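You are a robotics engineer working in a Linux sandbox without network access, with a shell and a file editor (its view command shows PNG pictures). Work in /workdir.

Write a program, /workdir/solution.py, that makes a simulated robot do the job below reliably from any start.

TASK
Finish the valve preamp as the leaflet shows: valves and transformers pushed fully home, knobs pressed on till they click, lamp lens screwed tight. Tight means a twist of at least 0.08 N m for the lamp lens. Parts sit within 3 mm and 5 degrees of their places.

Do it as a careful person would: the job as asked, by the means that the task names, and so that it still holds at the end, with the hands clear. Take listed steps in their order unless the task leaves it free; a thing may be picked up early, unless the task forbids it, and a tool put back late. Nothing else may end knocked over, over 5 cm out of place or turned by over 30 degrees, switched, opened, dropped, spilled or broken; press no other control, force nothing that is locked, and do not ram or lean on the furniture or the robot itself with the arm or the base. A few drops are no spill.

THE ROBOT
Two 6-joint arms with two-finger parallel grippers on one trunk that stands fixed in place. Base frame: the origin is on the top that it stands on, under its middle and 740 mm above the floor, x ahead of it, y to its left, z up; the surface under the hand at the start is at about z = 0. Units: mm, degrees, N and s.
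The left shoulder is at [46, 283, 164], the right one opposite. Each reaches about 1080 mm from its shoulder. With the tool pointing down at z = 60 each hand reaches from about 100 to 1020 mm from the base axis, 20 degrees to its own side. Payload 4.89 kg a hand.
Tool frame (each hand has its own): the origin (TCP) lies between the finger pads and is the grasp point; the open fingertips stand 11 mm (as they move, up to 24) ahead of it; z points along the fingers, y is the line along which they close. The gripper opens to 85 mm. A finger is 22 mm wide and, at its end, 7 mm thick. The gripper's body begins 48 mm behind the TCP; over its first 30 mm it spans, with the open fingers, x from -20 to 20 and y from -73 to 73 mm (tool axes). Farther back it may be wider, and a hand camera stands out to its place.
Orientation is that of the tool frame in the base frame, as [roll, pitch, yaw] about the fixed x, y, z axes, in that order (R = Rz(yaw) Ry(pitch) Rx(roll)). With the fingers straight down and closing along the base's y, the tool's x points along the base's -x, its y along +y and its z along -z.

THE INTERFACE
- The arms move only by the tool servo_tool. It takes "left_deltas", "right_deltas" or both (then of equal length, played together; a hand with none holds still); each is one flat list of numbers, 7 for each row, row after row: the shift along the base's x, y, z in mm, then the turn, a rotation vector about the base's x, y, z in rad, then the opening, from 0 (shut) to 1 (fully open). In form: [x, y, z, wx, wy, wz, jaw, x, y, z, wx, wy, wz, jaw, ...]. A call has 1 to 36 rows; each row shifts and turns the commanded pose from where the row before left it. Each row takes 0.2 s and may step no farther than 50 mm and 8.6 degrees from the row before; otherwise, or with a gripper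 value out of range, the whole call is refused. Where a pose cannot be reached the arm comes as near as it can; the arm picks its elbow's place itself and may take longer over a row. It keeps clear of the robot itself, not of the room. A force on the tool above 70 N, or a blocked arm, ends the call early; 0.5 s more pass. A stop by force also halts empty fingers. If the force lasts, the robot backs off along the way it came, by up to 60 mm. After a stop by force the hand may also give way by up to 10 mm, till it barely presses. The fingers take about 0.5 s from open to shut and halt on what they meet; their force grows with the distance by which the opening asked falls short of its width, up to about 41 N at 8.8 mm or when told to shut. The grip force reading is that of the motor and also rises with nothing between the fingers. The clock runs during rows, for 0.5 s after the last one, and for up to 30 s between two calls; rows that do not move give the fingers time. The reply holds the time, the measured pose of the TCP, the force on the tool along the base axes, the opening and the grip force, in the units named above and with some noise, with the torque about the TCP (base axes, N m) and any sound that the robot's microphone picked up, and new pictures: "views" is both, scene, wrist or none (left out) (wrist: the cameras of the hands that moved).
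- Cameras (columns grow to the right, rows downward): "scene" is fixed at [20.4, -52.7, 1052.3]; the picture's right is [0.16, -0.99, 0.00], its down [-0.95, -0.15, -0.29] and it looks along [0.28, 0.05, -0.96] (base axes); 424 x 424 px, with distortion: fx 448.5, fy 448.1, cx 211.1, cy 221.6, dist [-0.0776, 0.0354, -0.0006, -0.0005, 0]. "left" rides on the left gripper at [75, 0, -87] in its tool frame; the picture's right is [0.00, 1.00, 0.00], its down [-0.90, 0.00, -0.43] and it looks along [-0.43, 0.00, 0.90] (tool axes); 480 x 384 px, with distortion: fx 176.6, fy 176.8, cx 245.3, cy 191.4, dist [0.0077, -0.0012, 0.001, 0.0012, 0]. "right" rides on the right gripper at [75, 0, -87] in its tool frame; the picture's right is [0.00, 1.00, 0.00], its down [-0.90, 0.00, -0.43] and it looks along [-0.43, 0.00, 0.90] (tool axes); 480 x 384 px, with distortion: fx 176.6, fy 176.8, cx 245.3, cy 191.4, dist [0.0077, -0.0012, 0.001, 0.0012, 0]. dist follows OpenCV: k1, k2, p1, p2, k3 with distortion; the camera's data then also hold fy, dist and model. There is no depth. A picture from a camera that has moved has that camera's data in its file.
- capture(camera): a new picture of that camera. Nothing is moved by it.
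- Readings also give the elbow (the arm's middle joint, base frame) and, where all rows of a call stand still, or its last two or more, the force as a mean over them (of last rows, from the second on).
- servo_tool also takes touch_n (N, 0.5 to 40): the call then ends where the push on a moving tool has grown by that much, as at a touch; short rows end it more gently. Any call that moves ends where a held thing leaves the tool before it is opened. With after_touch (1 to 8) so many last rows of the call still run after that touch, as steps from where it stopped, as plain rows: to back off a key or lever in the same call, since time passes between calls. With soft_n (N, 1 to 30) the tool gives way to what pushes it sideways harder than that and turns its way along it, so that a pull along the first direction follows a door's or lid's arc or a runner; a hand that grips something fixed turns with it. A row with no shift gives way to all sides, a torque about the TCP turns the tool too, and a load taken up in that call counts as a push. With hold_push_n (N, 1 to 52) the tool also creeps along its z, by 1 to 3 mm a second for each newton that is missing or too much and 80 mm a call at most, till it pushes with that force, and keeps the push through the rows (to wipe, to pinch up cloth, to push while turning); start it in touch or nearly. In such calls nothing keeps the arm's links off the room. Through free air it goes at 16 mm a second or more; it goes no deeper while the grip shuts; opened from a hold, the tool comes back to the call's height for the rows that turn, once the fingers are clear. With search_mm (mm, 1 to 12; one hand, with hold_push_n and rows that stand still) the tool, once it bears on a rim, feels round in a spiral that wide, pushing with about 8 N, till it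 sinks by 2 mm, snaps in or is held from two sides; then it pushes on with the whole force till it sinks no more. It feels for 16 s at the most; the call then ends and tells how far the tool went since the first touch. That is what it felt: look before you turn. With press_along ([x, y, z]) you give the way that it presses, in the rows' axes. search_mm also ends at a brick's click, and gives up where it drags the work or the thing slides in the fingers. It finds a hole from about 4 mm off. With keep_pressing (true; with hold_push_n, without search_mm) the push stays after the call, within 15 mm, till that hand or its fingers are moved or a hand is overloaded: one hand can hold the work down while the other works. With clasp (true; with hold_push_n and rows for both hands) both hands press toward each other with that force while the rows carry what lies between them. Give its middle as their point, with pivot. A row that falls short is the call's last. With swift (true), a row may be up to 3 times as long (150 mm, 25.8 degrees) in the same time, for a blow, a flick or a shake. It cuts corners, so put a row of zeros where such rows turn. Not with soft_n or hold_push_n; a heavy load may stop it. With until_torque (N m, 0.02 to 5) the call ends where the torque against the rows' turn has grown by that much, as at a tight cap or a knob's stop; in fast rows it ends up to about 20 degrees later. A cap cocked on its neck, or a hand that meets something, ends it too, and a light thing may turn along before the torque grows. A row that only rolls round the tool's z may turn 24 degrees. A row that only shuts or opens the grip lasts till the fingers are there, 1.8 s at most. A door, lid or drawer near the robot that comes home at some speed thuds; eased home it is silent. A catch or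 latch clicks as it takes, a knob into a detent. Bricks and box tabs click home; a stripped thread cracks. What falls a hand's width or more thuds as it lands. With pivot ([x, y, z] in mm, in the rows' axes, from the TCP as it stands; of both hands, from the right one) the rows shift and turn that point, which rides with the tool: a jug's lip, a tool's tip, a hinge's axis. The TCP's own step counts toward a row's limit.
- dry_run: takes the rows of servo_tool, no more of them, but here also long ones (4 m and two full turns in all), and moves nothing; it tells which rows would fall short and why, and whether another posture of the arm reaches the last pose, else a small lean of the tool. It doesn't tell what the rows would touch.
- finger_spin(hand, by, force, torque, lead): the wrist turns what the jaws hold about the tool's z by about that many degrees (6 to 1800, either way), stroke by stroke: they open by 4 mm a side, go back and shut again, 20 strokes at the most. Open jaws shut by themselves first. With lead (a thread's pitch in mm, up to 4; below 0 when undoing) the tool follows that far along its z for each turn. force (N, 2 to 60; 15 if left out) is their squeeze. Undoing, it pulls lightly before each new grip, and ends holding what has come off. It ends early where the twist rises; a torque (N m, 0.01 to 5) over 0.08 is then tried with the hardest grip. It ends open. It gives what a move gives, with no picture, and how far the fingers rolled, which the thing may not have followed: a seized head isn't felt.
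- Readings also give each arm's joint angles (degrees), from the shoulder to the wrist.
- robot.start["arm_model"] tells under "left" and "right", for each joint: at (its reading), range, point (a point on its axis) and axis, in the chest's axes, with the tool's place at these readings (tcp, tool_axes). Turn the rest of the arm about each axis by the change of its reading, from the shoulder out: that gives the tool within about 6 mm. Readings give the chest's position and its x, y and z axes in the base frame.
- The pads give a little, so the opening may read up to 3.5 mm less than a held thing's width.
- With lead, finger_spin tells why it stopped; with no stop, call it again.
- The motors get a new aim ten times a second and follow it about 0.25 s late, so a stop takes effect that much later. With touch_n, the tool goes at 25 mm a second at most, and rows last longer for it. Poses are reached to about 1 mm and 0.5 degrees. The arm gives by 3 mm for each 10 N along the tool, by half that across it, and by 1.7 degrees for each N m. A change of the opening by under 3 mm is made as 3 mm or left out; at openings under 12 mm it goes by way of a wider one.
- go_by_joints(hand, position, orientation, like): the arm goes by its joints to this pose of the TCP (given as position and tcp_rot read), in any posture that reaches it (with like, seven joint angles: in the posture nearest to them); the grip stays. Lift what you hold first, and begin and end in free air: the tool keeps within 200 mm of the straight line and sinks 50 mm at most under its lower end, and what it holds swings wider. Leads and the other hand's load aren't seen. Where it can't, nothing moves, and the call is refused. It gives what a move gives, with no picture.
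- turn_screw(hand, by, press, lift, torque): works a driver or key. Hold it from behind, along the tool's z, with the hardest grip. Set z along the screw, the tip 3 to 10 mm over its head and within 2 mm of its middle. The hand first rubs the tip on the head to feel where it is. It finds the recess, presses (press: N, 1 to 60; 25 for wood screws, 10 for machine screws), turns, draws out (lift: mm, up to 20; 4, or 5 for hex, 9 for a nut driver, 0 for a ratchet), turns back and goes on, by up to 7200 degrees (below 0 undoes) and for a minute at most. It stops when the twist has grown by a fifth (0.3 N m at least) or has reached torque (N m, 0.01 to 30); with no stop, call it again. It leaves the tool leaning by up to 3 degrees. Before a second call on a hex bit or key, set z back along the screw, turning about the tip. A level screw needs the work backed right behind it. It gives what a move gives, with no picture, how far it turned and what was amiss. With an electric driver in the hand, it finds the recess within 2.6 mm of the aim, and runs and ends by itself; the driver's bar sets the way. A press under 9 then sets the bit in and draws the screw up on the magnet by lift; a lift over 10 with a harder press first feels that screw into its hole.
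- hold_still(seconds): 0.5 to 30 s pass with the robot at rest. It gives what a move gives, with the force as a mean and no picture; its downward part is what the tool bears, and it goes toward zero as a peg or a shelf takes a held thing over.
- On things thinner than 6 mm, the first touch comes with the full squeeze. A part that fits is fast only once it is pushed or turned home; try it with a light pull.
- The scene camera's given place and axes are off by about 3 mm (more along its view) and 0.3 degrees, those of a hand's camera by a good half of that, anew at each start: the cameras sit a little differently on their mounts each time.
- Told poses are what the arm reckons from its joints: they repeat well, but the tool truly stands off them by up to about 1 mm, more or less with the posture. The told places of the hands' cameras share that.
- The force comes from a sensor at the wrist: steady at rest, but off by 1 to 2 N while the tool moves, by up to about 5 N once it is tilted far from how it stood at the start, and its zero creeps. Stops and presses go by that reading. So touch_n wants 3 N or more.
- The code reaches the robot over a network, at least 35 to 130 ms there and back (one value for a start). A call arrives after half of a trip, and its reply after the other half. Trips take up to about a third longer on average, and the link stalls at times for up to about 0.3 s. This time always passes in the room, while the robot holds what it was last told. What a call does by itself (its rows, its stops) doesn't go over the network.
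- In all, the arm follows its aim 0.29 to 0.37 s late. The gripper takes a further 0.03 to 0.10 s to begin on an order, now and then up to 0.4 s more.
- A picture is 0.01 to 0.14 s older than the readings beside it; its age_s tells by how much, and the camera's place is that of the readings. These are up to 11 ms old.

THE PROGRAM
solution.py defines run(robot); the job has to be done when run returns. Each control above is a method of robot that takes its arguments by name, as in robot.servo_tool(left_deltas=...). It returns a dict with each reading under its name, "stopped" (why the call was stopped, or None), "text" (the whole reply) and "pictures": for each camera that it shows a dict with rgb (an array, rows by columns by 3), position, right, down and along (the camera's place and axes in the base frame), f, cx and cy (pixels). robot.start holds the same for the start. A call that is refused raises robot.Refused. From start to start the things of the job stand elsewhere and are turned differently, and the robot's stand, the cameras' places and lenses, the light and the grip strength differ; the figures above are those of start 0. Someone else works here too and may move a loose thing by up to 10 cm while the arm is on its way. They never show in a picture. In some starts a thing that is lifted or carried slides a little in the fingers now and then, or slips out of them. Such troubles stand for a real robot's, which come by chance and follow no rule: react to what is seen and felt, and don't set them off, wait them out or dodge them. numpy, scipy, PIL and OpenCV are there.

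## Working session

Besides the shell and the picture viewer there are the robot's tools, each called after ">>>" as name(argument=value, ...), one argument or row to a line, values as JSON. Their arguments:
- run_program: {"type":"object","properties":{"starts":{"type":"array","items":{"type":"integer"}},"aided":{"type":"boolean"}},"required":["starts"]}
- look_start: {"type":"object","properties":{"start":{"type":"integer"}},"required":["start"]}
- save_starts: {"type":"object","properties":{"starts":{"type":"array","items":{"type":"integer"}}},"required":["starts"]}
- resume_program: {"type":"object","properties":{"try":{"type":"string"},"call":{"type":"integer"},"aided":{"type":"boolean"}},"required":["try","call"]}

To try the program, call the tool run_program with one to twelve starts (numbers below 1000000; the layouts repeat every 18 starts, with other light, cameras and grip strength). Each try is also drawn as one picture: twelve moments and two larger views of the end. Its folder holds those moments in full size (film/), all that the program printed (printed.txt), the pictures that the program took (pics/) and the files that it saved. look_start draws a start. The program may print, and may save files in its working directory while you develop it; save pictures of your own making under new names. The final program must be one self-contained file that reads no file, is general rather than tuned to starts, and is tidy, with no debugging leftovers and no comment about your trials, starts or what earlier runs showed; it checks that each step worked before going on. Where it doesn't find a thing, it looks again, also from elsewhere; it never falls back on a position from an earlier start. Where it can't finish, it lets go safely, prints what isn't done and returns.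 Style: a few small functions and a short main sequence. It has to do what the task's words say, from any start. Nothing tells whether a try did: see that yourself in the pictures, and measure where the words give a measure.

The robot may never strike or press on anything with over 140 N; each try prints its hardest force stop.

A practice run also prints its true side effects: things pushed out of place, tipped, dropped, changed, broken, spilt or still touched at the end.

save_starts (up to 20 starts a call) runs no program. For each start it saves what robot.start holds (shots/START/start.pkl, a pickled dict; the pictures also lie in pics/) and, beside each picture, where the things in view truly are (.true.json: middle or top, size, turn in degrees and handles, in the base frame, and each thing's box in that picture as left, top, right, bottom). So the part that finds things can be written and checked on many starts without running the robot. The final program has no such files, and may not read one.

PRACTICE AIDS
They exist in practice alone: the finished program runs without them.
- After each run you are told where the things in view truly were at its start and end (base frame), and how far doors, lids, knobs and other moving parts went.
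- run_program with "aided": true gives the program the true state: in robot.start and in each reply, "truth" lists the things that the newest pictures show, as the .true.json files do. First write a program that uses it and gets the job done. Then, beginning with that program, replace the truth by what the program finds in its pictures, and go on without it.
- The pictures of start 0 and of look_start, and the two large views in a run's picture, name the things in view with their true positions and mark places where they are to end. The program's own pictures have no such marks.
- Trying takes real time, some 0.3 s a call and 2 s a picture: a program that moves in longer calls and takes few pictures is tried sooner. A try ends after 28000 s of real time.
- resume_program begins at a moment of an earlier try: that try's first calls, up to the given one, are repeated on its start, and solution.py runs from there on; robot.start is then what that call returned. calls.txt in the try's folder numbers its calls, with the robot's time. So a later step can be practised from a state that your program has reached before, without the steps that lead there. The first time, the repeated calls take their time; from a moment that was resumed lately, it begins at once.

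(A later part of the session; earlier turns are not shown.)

```bash
cd /workdir && cat src/50_bench.py src/60_plans.py
```

```text
# ---------------------------------------------------------------- the bench

RACK_HOLES = np.array([(-29, 0, 20)] + [(x, y, 20) for x in (33, 95) for y in (-60, 0, 60)], float)


def flat(x0, x1, y0, y1, z, material=None):
    return np.array([x0, y0, z], float), (x1 - x0) * X, (y1 - y0) * Y, material


def border(face):
    corner, first, second, _ = face
    return [corner, corner + first, corner + first + second, corner + second, corner]


RACK_FACES = [flat(-60, 125, -95, 95, 20, "rack"), flat(-125, -60, -95, 95, 4, "rack")]
STAND_FACE = (np.array([-97.3, -210, 2]), np.array([152.0, 0, 263]), 420 * Y, "paper")
RACK = panels(RACK_FACES + [flat(-145, -130, -95, 95, 0, "table"), flat(135, 150, -95, 95, 0, "table"),
                            flat(-125, 125, 105, 120, 0, "table"), flat(-125, 125, -120, -105, 0, "table")],
              [border(face) for face in RACK_FACES] + [hole + 11 * heading(np.arange(0, 361, 15.0)) for hole in RACK_HOLES], 20)
STAND = panels([STAND_FACE, flat(-125, -101, -210, 210, 0, "table"), flat(-96, 0, 215, 240, 0, "table"),
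                flat(-96, 0, -240, -215, 0, "table")], [border(STAND_FACE)], 24)


def every_pose(places, axes):
    return np.repeat(places, len(axes), 0), np.tile(axes, (len(places), 1, 1))


def settle_on_table(shape, position, axes, views, spread):
    """Fit the place of something that stands level; give the score of the fit and the place."""
    position, axes, colour, edge = refine(shape, position, axes, views, (spread, spread, 0, 0, 0, spread / 3))
    return colour * edge, Placed(position, np.degrees(np.arctan2(axes[1, 0], axes[0, 0])))


def find_furniture(shape, views, middle, half, yaws, count, apart):
    """The best few places, in this area, of something that stands on the table."""
    poses = every_pose(grid(np.r_[middle, 0], half, 20).reshape(-1, 3), np.array([turn(Z, yaw) for yaw in yaws]))
    fits = [settle_on_table(shape, position, axes, nearest(views, position - 60 * X, 8), 9)
            for position, axes in search(shape, *poses, views, count, apart)]
    return sorted(fits, key=lambda fit: -fit[0])


def find_rack(views):
    score, rack = find_furniture(RACK, views, (380, 0), (200, 300), range(0, 360, 15), 8, 30)[0]
    if score < 0.2:
        raise Setback("the rack was not found")
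    return rack


def find_stands(views):
    return [stand for score, stand in find_furniture(STAND, views, (650, -150), (150, 500), range(-30, 31, 10), 3, 300)[:2]
            if score > 0.25]


def sheet(face):
    """Points less than a millimetre apart on a flat face."""
    corner, first, second, _ = face
    a, b = (np.linspace(0 * side, side, int(np.linalg.norm(side[:2]) / 0.7) + 2) for side in (first, second))
    return (corner + a[:, None] + b).reshape(-1, 3).astype(np.float32)


def sheets(*faces):
    return np.concatenate([sheet(face) for face in faces])


CHASSIS_TOPS = sheets(flat(-92, 92, -149, 149, SOCKET_TOP), flat(-92, 92, -157, -148, 54), flat(-92, 92, 148, 157, 54),
                      flat(22, 88, 72, 143, 104), *[flat(x - 4, x + 4, y - 4, y + 4, 67) for x, y in POSTS.values()])
RACK_TOPS = sheets(*RACK_FACES)
STAND_TOPS = sheets(STAND_FACE, flat(54, 260, -210, 210, 265))
ROBOT_TOPS = sheets(flat(-150, 72, -32, 32, 100), flat(-48, 48, -48, 48, 40), flat(-100, 25, -40, 40, 1100),
                    flat(-25, 145, 335, 505, 190), flat(-25, 145, -505, -335, 190))


class Relief:
    """The height of everything on the bench, one cell a millimetre."""
    CORNER, SIZE = np.array([-250, -900]), np.array([1200, 1800])

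    def __init__(self, heights=None):
        self.heights = np.zeros(self.SIZE, np.float32) if heights is None else heights
        self.wider = {0: self}

    def cells(self, points):
        return tuple(np.moveaxis(np.clip(points[..., :2] - self.CORNER + 0.5, 0, self.SIZE - 1).astype(int), -1, 0))

    def at(self, points):
        return self.heights[self.cells(points)]

    def plus(self, *clouds):
        heights = self.heights.copy()
        for points in clouds:
            np.maximum.at(heights, self.cells(points), points[:, 2].astype(np.float32))
        return Relief(heights)

    def widened(self, margin):
        if margin not in self.wider:
            disc = np.linalg.norm(grid(0, (margin, margin), 1), axis=-1) <= (margin + 0.3 if margin < 12 else np.inf)
            self.wider[margin] = Relief(cv2.dilate(self.heights, disc.astype(np.uint8)))
        return self.wider[margin]

    def headroom(self, points, margin):
        """How far the points (last axis but one) stay above everything within the margin."""
        return (points[..., 2] - self.widened(margin).at(points)).min(-1)


UPRIGHT = np.eye(3)
LYING = np.array([frame(heading(h), Z) for h in np.arange(0.0, 360, 15)])


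def fit_part(kind, position, axes, views, spread):
    """Fit a part to the views that show it best, both ways round if it lies; one that stands stays upright."""
    if abs(axes[2, 2]) > 0.95:
        starts, spread = [axes], (spread, spread, 0, 0, 0, 0)
    else:
        starts, spread = [axes] + [axes @ turn(Y, 180)] * (kind is METAL), (spread,) * 3 + (2 * spread, 2 * spread, 0)
    fits = [Part(kind, *refine(kind.fine, position, start, nearest(views, position), spread)) for start in starts]
    return max(fits, key=lambda part: part.score)


def racked_parts(views, rack):
    """The plugs that stand in the rack's holes."""
    found = []
    for hole in rack.at(RACK_HOLES):
        fits = [Part(kind, *refine(kind.fine, hole + (kind.length / 2 - kind.pins) * Z, UPRIGHT, nearest(views, hole + 30 * Z, 6),
                                   (0,) * 6, rounds=1)) for kind in (TALL, SHORT, METAL, RED, BLUE)]
        best = max(fits, key=lambda part: part.colour * part.edge)
        if best.edge > 0.33 and best.colour > 0.2:
            found.append(best)
    return found


def loose_parts(kind, views, ground, taken, middle, half, count):
    """The likeliest parts of this kind that rest on the ground in this area, best first."""
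    places = grid(np.r_[middle[:2], 0], half, 8 if kind.pins else 4)
    places[..., 2] = ground.at(places)
    evidence, weights = 0, 1e-9
    for view in views:
        weight = view.sample(view.clear, places) * view.steepness(places) ** 12
        shows = view.shows[..., np.unique(kind.rough.materials)].max(-1).astype(np.float32)
        evidence, weights = evidence + weight * view.sample(shows, places + kind.radius * Z), weights + weight
    places = places[(evidence / weights > 0.4) & (taken.widened(5).at(places) == 0)]
    poses = every_pose(places + 17 * Z, LYING) if kind.pins else every_pose(places + kind.length / 2 * Z, UPRIGHT[None])
    fits = [fit_part(kind, position, axes, views, 4) for position, axes in search(kind.rough, *poses, views, count, 25)]
    return sorted((part for part in fits if not 0.4 < abs(part.axis[2]) < 0.95), key=lambda part: -part.score)


def other_things(views, known):
    """Points on top of whatever else hides the table, carved out of the space that the known things leave."""
    floor = grid(np.array([380.0, 0, 0]), (380, 520), 2)
    seen_through = [view.clear * view.shows[..., MATERIAL_INDEX["table"]] for view in views]
    heights, rising = np.zeros(floor.shape[:2], np.float32), True
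    for level in range(12, 116, 8):
        free, looks = 0, 0
        for view, table in zip(views, seen_through):
            weight = view.steepness(floor) ** 4
            free = free + weight * view.sample(table, floor + level * Z)
            looks = looks + weight * view.sample(view.clear, floor + level * Z)
        filled = (free < 0.15 * looks) & (looks > 0.3)
        rising = filled & (rising | (level <= 36))
        heights[rising] = level + 4
    heights[known.widened(4).at(floor) > 0] = 0
    solid = cv2.morphologyEx((heights > 0).astype(np.uint8), cv2.MORPH_OPEN, cv2.getStructuringElement(cv2.MORPH_ELLIPSE, (8, 8)))
    tops = (floor + heights[..., None] * Z)[solid > 0]
    return np.concatenate([tops + corner for corner in (0 * Z, X, Y, X + Y)])


# ---------------------------------------------------------------- where a hand has room

def fits(relief, p, R, opening, margin):
    """Whether the hand, at this pose and opening, has this much to spare."""
    points = hand_points(round(opening))
    cloud = p + points @ R.T
    return relief.headroom(cloud, margin) > 1.5 and relief.headroom(cloud[points[:, 2] < -60], 5) > 4


def room(relief, p, R, opening):
    return max(itertools.takewhile(lambda margin: fits(relief, p, R, opening, margin), (1, 2, 3, 5, 8)), default=0)


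def reaches(relief, arm, p, R):
    links = arm.links(p, R)
    return links is not None and relief.headroom(links, 50) > 50


def in_free_air(relief, arm, p, R, margin=20):
    points = hand_points(round(arm.width))
    if arm.held:
        points = np.r_[points, arm.held.skin[::150]]
    return reaches(relief, arm, p, R) and relief.headroom(p + points @ R.T, margin) > 15


def route(relief, arm, p, R):
    """The lowest way up, across and down to this pose that is clear of everything, or None."""
    for margin, via in ((20, None), (20, (330, 0)), (20, (330, 200 * arm.sign)), (8, None), (8, (330, 0))):
        for height in np.arange(min(arm.p[2], p[2]), 450, 20):
            stops = [(np.r_[arm.p[:2], height], arm.R), (np.r_[p[:2], height], R)]
            if not all(in_free_air(relief, arm, *stop, margin) for stop in stops):
                continue
            if via:
                middle = np.r_[via, height]
                stops.insert(1, (middle, arm.rolled(middle, -Z, (arm.roll(*stops[0]) + arm.roll(*stops[1])) / 2)))
            poses = [pose for start, end in zip(stops, stops[1:]) for pose in arm.swing(start, end)]
            if all(in_free_air(relief, arm, *pose, margin) for pose in poses):
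                return poses + [(p, R)]
    return None


def aimed(arm, target, height, roll, z=-Z):
    """The pose at which the hand's camera looks at the target from this far above it."""
    p = target + height * Z
    for _ in range(4):
        R = arm.rolled(p, z, roll)
        sight = R @ CAMERA_SIGHT
        p = target + sight * height / sight[2] - R @ CAMERA_MOUNT
    return p, R


def viewpoints(relief, arm, target, count):
    """Poses, close by and well apart, from which the hand's camera sees the target."""
    options = []
    for roll in range(-150, 151, 30):
        for height in (170, 200, 240, 290):
            p, R = aimed(arm, target, height, roll)
            camera = p + R @ CAMERA_MOUNT
            if in_free_air(relief, arm, p, R) and relief.headroom(np.linspace(target, camera, 40)[1:], 0) > 0:
                options.append((roll, height, camera, (p, R)))
                break

    def merit(choice):
        return sum(min(angle(a[2] - target, b[2] - target), 45) ** 0.5 for a, b in itertools.combinations(choice, 2)) \
            - sum(option[1] + 0.1 * abs(option[0]) for option in choice) / 150
    best = max(itertools.combinations(options, min(count, len(options))), key=merit)
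    if best and abs(best[0][0] - arm.roll(arm.p, arm.R)) > abs(best[-1][0] - arm.roll(arm.p, arm.R)):
        best = best[::-1]
    return [option[3] for option in best]


@dataclass
class Grasp:
    """A pose of the open hand round a part. A direct one lets the part go on to its place without being put down."""
    p: np.ndarray
    R: np.ndarray
    opening: float
    width: float
    back: float
    cost: float
    direct: bool = False

    @property
    def before(self):
        return self.p - self.back * self.R[:, 2]

    def room(self, relief):
        spare = room(relief, self.p, self.R, self.opening)
        return spare and min(spare, room(relief, (self.p + self.before) / 2, self.R, self.opening))


def side_frames(part):
    """Tool axes that point down at a lying part and close across it, both ways round."""
    down = unit(part.axis * part.axis[2] - Z)
    return [frame(down, sign * np.cross(part.axis, down)) for sign in (1, -1)]


def top_grasps(part, plain):
    kind = part.kind
    width = kind.width(kind.hold, kind.length)
    tips = part.position + (kind.hold - kind.length / 2) * Z
    for yaw, pitch, slack in itertools.product(range(0, 360, 15), (0,) if plain else (0, 15, -15, 30, -30), (14, 7)):
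        R = frame(-Z, heading(yaw)) @ turn(Y, pitch)
        p = tips + (6 + 5 * abs(np.sin(np.radians(pitch)))) * Z - (tip_reach(width) - 6) * R[:, 2]
        yield Grasp(p, R, width + slack, width, kind.length - kind.hold + 20, abs(pitch) / 8 + (slack < 10), pitch == 0)


def side_grasps(part, plain):
    kind = part.kind
    leans = [(0, 0)] if plain else list(itertools.product((0, 15, -15, 30, -30), (0, 12, -12, 25, -25)))
    for (rank, height), upright, (pitch, roll), (slack, depth) in itertools.product(
            enumerate(kind.sides), side_frames(part), leans, ((14, 8), (7, 8), (7, 4))):
        width = kind.width(height - 11, height + 11)
        R = upright @ turn(Y, pitch) @ turn(X, roll)
        direct = height <= kind.hold + 16 and width > 28 and -0.1 < R[:, 2] @ part.axis < 0.3
        cost = rank / 3 + abs(pitch) / 8 + abs(roll) / 10 + (slack < 10) + 2 * (depth < 8)
        yield Grasp(part.at(height) - (tip_reach(width) - depth) * R[:, 2], R, width + slack, width, 45, cost, direct)


def grasps(relief, part, least, plain=False):
    """The grasps at which the fingers have at least this much to spare, best first."""
    found = []
    for grasp in (top_grasps if part.standing else side_grasps)(part, plain):
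        spare = grasp.room(relief)
        if spare >= least:
            found.append(replace(grasp, cost=grasp.cost + 12 / spare))
    return sorted(found, key=lambda grasp: grasp.cost)


def straddles(part):
    """Poses at which the nearly shut fingertips bear on the back of a lying part."""
    kind = part.kind
    for height, upright, roll, share in itertools.product(kind.sides, side_frames(part), (0, 12, -12, 25, -25), (0.6, 0.42)):
        width = kind.width(height - 11, height + 11)
        R = upright @ turn(X, roll)
        p = part.at(height) - (tip_reach(share * width) + width / 2 * np.sqrt(1 - share ** 2)) * R[:, 2]
        yield Grasp(p, R, share * width, width, 25, abs(height - 0.5 * kind.length) / 10 + abs(roll) / 10 + (share < 0.5))


def drags(relief, part):
    """Ways (straddle, shift) to slide a hemmed-in part to where it can be grasped, best first."""
    found = []
    holds = [hold for hold in straddles(part) if fits(relief, hold.p, hold.R, hold.opening, 2)] if not part.standing else []
    skin = part.skin[::23]
    skin[:, 2] = np.maximum(skin[:, 2], 0) + 1.5

    def rubs(shift):
        return (relief.at(skin + shift) > skin[:, 2]).sum()
    along = np.degrees(np.arctan2(part.axis[1], part.axis[0]))
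    for bearing in np.r_[along + np.arange(0, 360, 45), np.arange(0, 360, 90)]:
        left = holds
        for distance in range(8, 145, 8):
            shift = distance * heading(bearing)
            left = [hold for hold in left if fits(relief, hold.p + shift, hold.R, hold.opening, 2)]
            if not left or rubs(shift) > rubs(0 * shift) + 3:
                break
            if grasps(relief, part.moved(shift * (1 - 6 / distance)), 5, plain=True):
                askew = abs(np.sin(np.radians(bearing - along)))
                found += [(hold.cost + distance / 20 + 2 * askew + 8 / room(relief, hold.p, hold.R, hold.opening), hold, shift)
                          for hold in left]
                break
    return [way[1:] for way in sorted(found, key=lambda way: way[0])]


def meetings(relief, giver, taker):
    """Poses at which the giver offers its part's top to the taker, with the hands leaning toward each other."""
    held = giver.held
    for height, x, y, bearing in itertools.product((110, 150, 200), (200, 250, 160, 320), (-30, -90, 30), (0, 20, -20)):
        across = heading(90.0 * taker.sign + bearing)
        R = frame(-Z, across) @ frame(unit(Z - held.axis), Z + held.axis).T
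        p = np.array([x, y, height]) - R @ held.position
        if in_free_air(relief, giver, p, R):
            for grasp in (end_grasp(held.moved(p, R), sign * R[:, 2]) for sign in (taker.sign, -taker.sign)):
                if all(in_free_air(relief, taker, q, grasp.R) for q in (grasp.p, grasp.before)):
                    yield (p, R), grasp


def end_grasp(part, closing):
    """The grasp that takes a part along its axis, from the top."""
    kind = part.kind
    width = kind.width(kind.hold, kind.length)
    return Grasp(part.at(kind.hold + tip_reach(width)), frame(-part.axis, closing), width + 14, width,
                 kind.length - kind.hold + 25, 0, True)


def upright_poses(relief, arm, held, foot, opening):
    """Poses at which the held part stands upright with its foot here, the roomiest first."""
    found = []
    for yaw in range(0, 360, 15):
        R = frame(Z, heading(yaw)) @ frame(held.axis, Y).T
        p = foot - R @ held.at(0)
        spare = room(relief, p, R, opening)
        if spare and reaches(relief, arm, p, R) and reaches(relief, arm, p + 40 * Z, R):
            found.append((12 / spare + abs(R[0, 1]) + abs(arm.roll(p, R)) / 300, p, R))
    return [pose[1:] for pose in sorted(found, key=lambda pose: pose[0])]


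def free_spots(relief):
    """Places on the table in front of the robot, the roomiest first."""
    spots = grid(np.array([220.0, -20, 0]), (120, 240), 20).reshape(-1, 3)
    clear = sum((relief.widened(margin).at(spots) == 0) * 1.0 for margin in (35, 50, 65))
    order = np.argsort(np.linalg.norm(spots - (190, -20, 0), axis=1) / 150 - clear)
    return spots[order][clear[order] > 0]
```

```bash
cd /workdir && cat src/70_world.py dev/exp_head.py dev/e3.py
```

```text
# ---------------------------------------------------------------- keeping track of the bench

DOWN = np.diag([-1.0, 1.0, -1.0])
SWEEP = [(590, 340), (590, 200), (590, 60), (425, 60), (425, 200), (425, 340), (285, 340), (285, 200), (285, 60),
         (145, 60), (145, 200), (65, 130)]      # where the camera goes, mirrored for the right arm
WORK_AREA = np.array([370.0, -20]), (350, 400)


@lru_cache(3)
def relief_of(fixed, chassis, rack, loose, fitted):
    furniture = [thing.at(tops) for thing, tops in ((chassis, CHASSIS_TOPS), (rack, RACK_TOPS)) if thing]
    return fixed.plus(*furniture, *[part.skin for part in loose], *[chassis.at(part.skin) for part in fitted])


def surroundings(stands, unknown):
    """The robot's own body, the leaflets' stands, the wall behind them, and a guess for what is still unseen."""
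    relief = Relief().plus(ROBOT_TOPS, *[stand.at(STAND_TOPS) for stand in stands])
    x, y = np.indices(Relief.SIZE) + Relief.CORNER[:, None, None]
    heights = np.maximum(relief.heights, np.where(np.abs(y) > 520, max(unknown, 150), unknown).astype(np.float32))
    heights[x > max([stand.position[0] + 105 for stand in stands], default=690)] = 1100
    return Relief(heights)


class Bench:
    """What is known about the bench, and the looking that keeps it up to date."""

    def __init__(self, robot):
        self.robot, self.arms = robot, [Arm(robot, "right"), Arm(robot, "left")]
        self.fixed = surroundings([], 230)
        self.chassis = self.rack = self.deck = None
        self.loose, self.fitted = [], []      # fitted parts are in the chassis's frame

    def relief(self, *without):
        loose = tuple(part for part in self.loose if part not in without)
        return relief_of(self.fixed, self.chassis, self.rack, loose, tuple(self.fitted))

    def partner(self, arm):
        return self.arms[1 - self.arms.index(arm)]

    def go(self, arm, p, R, then=(), relief=None):
        """Travel to a pose if there is a way to it, and on from it; tell whether there was."""
        poses = route(relief or self.relief(), arm, p, R)
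        if poses is None or not arm.can_follow(poses + list(then)):
            return False
        arm.follow(poses)
        return True

    def park(self, arm):
        """Out of the other arm's way. Farther out, the right shoulder would swing low over the things on its side."""
        p = np.r_[(arm.base + 400 * heading(45.0 if arm.side == "left" else -8.0))[:2], 300]
        if np.linalg.norm(arm.p - p) > 10 and not self.go(arm, p, arm.rolled(p, -Z, 0)):
            raise Setback(f"the {arm.side} arm has no way to its rest")

    def picture(self, arm):
        view = View(arm, self.robot.capture(camera=arm.side)["pictures"][arm.side])
        view.hide_hand(self.partner(arm))
        if arm.table_colour is not None:
            view.sort_colours()
        return view

    def look(self, arm, target, count=3):
        """Pictures of a place from several sides."""
        self.park(self.partner(arm))
        if arm.opening < FULL_OPENING:
            arm.shift(Z * next(rise for rise in range(0, 400, 20) if fits(self.relief(), arm.p + rise * Z, arm.R, FULL_OPENING, 8)))
            arm.grip(FULL_OPENING)
        return [self.picture(arm) for pose in viewpoints(self.relief(), arm, target, count) if self.go(arm, *pose)]

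    def sweep(self):
        """Pictures of the whole bench from above."""
        views = []
        for arm in self.arms:
            self.park(self.partner(arm))
            for x, y in SWEEP:
                camera = np.array([x, y * arm.sign, 377.0])
                R = turn(Z, 130 * -arm.sign) @ DOWN if x > 500 else DOWN
                if self.go(arm, camera - R @ CAMERA_MOUNT, R):
                    if arm.opening < FULL_OPENING:
                        arm.grip(FULL_OPENING)
                    views.append(self.picture(arm))
        return views

    def calibrate_hand(self, arm):
        """Learn how this hand's camera sits; give the chassis's place as this arm reckons it."""
        self.park(self.partner(arm))
        sights = [(0, -135, -Z), (50, -45, -Z), (-50, 45, -Z), (0, 135, -Z),
                  (-30, 0, unit(0.45 * X - Z)), (30, 0, unit(-0.45 * arm.sign * Y - Z))]
        poses = [aimed(arm, self.chassis.at((20, y, DECK_TOP)), 200, roll, z) for y, roll, z in sights]
        views = [self.picture(arm) for pose in poses if self.go(arm, *pose)]
        arm.hand_eye, chassis = calibrate(views, self.chassis)
        return views, chassis

    def get_bearings(self):
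        """Find the chassis and the furniture, calibrate both cameras on the sockets, and take stock."""
        views = self.sweep()
        for arm in self.arms:
            arm.table_colour = table_colour([view for view in views if view.arm is arm])
        for view in views:
            view.sort_colours()
        score, chassis = find_deck(views, Placed(350 * X, 0), bare_deck(), 400)
        if score < 0.35:
            raise Setback("the chassis was not found")
        self.chassis, self.fixed = chassis, surroundings(find_stands(views), 120)
        (_, left), (close, self.chassis) = (self.calibrate_hand(arm) for arm in self.arms[::-1])
        self.arms[1].shift_reckoning(self.chassis.position - left.position)
        self.deck = fine_detail(close, grid(self.chassis.at(DECK_TOP * Z), DECK_HALF, 1, self.chassis.axes), 1)
        for view in views:
            view.place(view.arm.hand_eye)
        self.take_stock(views)

    def take_stock(self, views):
        """Find the furniture, the parts that are still loose, and whatever else is in the way."""
        self.rack = find_rack(views)
        around = surroundings(find_stands(views), 0)
        ground = relief_of(around, self.chassis, self.rack, (), tuple(self.fitted))
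        taken = relief_of(Relief((around.heights > 0).astype(np.float32)), self.chassis, None, (), ())
        self.loose = racked_parts(views, self.rack)
        taken = taken.plus(*[part.skin for part in self.loose])
        for kind in KIT:
            for part in loose_parts(kind, views, ground, taken, *WORK_AREA, 2 * self.missing(kind) + 3) if self.missing(kind) > 0 else ():
                if self.missing(kind) > 0 and part.seen and not taken.widened(3).at(part.position):
                    self.loose.append(part)
                    taken = taken.plus(part.skin)
        self.fixed = around.plus(other_things(views, ground.plus(*[part.skin for part in self.loose])))

    def missing(self, kind):
        return KIT[kind] - sum(part.kind is kind for part in self.loose + self.fitted)

    def survey(self):
        views = self.sweep()
        self.find_chassis(views)
        self.take_stock(views)

    def find_chassis(self, views):
        """Bring the chassis's place up to date from these pictures; tell how far it has moved."""
        for view, part in itertools.product(views, self.fitted):
            view.hide(self.chassis.at(part.skin[::50]))
        score, chassis = match_deck(views, self.chassis, self.deck, 1, 6, np.arange(-2, 2.1, 0.25))
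        if score < 0.4:
            score, chassis = find_deck(views, self.chassis, self.deck, 130)
        if score < 0.35:
            raise Setback("the chassis was not found")
        moved = np.abs(chassis.at(SOCKET_POINTS) - self.chassis.at(SOCKET_POINTS)).max()
        self.chassis = chassis
        return moved

    def inspect(self, arm, part):
        """Look closely at a loose part and its neighbours; give the part as it now lies."""
        views = self.look(arm, part.position)
        if not views:
            raise Setback(f"there is no view of the {part.kind.name}")
        if np.linalg.norm(part.position - self.rack.position) < 200:
            score, rack = settle_on_table(RACK, self.rack.position, self.rack.axes, views, 2)
            self.rack = rack if score > 0.15 else self.rack
        near = [other for other in self.loose if np.linalg.norm(other.position - part.position) < 110]
        fitted = {other: fit_part(other.kind, other.position, other.axes, views, 2.5) for other in near}
        self.loose = [fitted[other] if other in near and fitted[other].seen else other for other in self.loose]
        if fitted[part].seen:
            return fitted[part]
        self.loose.remove(part)
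        taken = relief_of(self.fixed, self.chassis, None, tuple(self.loose), ())
        found = [other for other in loose_parts(part.kind, views, self.relief(), taken, part.position, (130, 130), 4) if other.seen]
        self.loose += found[:1]
        raise Setback(f"the {part.kind.name} is not where it was")
import pickle
np.set_printoptions(precision=2, suppress=True)
DOWN = np.diag([-1.0, 1.0, -1.0])
def st(a, r=None, tag=''):
    extra = [l for l in r['text'].split('\n') if not l.startswith(('left', 'right', 'chest', 'time_s'))] if r else ''
    print(tag, a.p, 'F', a.force, 'w', a.width, extra)
def truth(robot, *names):
    r = robot.capture(camera='scene')
    return [t for t in r.get('truth', []) if any(n in t['name'] for n in names)]
def goto(a, p, R, h=None):
    p = np.array(p, float); h = max(a.p[2], p[2], h or 0)
    up = lambda q: np.r_[q[:2], h]
    a.follow(a.swing((up(a.p), a.R), (up(p), R)) + [(p, R)])
def park0(a):
    p = np.r_[(a.base + 430 * heading(a.sign * 55.0))[:2], 380]
    goto(a, p, a.rolled(p, -Z, 0))
def snap(a, name=None):
    r = a.robot.capture(camera=a.side)
    pic = dict(r['pictures'][a.side], p=a.p, R=a.R, width=a.width, side=a.side)
    if name: pickle.dump(pic, open(name + '.pkl', 'wb'))
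    return pic, r.get('truth', [])
import time
def state(b):
    return dict(chassis=(b.chassis.position,b.chassis.yaw),rack=(b.rack.position,b.rack.yaw),fixed=b.fixed.heights.astype(np.float16),
        loose=[(p.kind.name,p.position,p.axes,p.colour,p.edge) for p in b.loose],offset=b.arms[1].offset)
def run(robot):
    t=time.time(); b=Bench(robot)
    go0=Bench.go
    def go(self,arm,p,R,**k):
        ok=go0(self,arm,p,R,**k)
        if not ok: print('no go',arm.side,p,round(arm.roll(p,R)),route(self.relief(),arm,p,R) is not None)
        return ok
    Bench.go=go
    fs=find_stands
    b.get_bearings()
    print('t',round(time.time()-t),b.chassis.position,round(b.chassis.yaw,2),b.rack.position,b.arms[1].offset,len(b.loose))
    for p in b.loose: print(p.kind.name[:5],p.position.round().astype(int),'%.2f %.2f'%(p.colour,p.edge),end='; ')
    import gzip; pickle.dump(state(b),gzip.open('state.pkl.gz','wb'))
    for a in b.arms: b.park(a)
```

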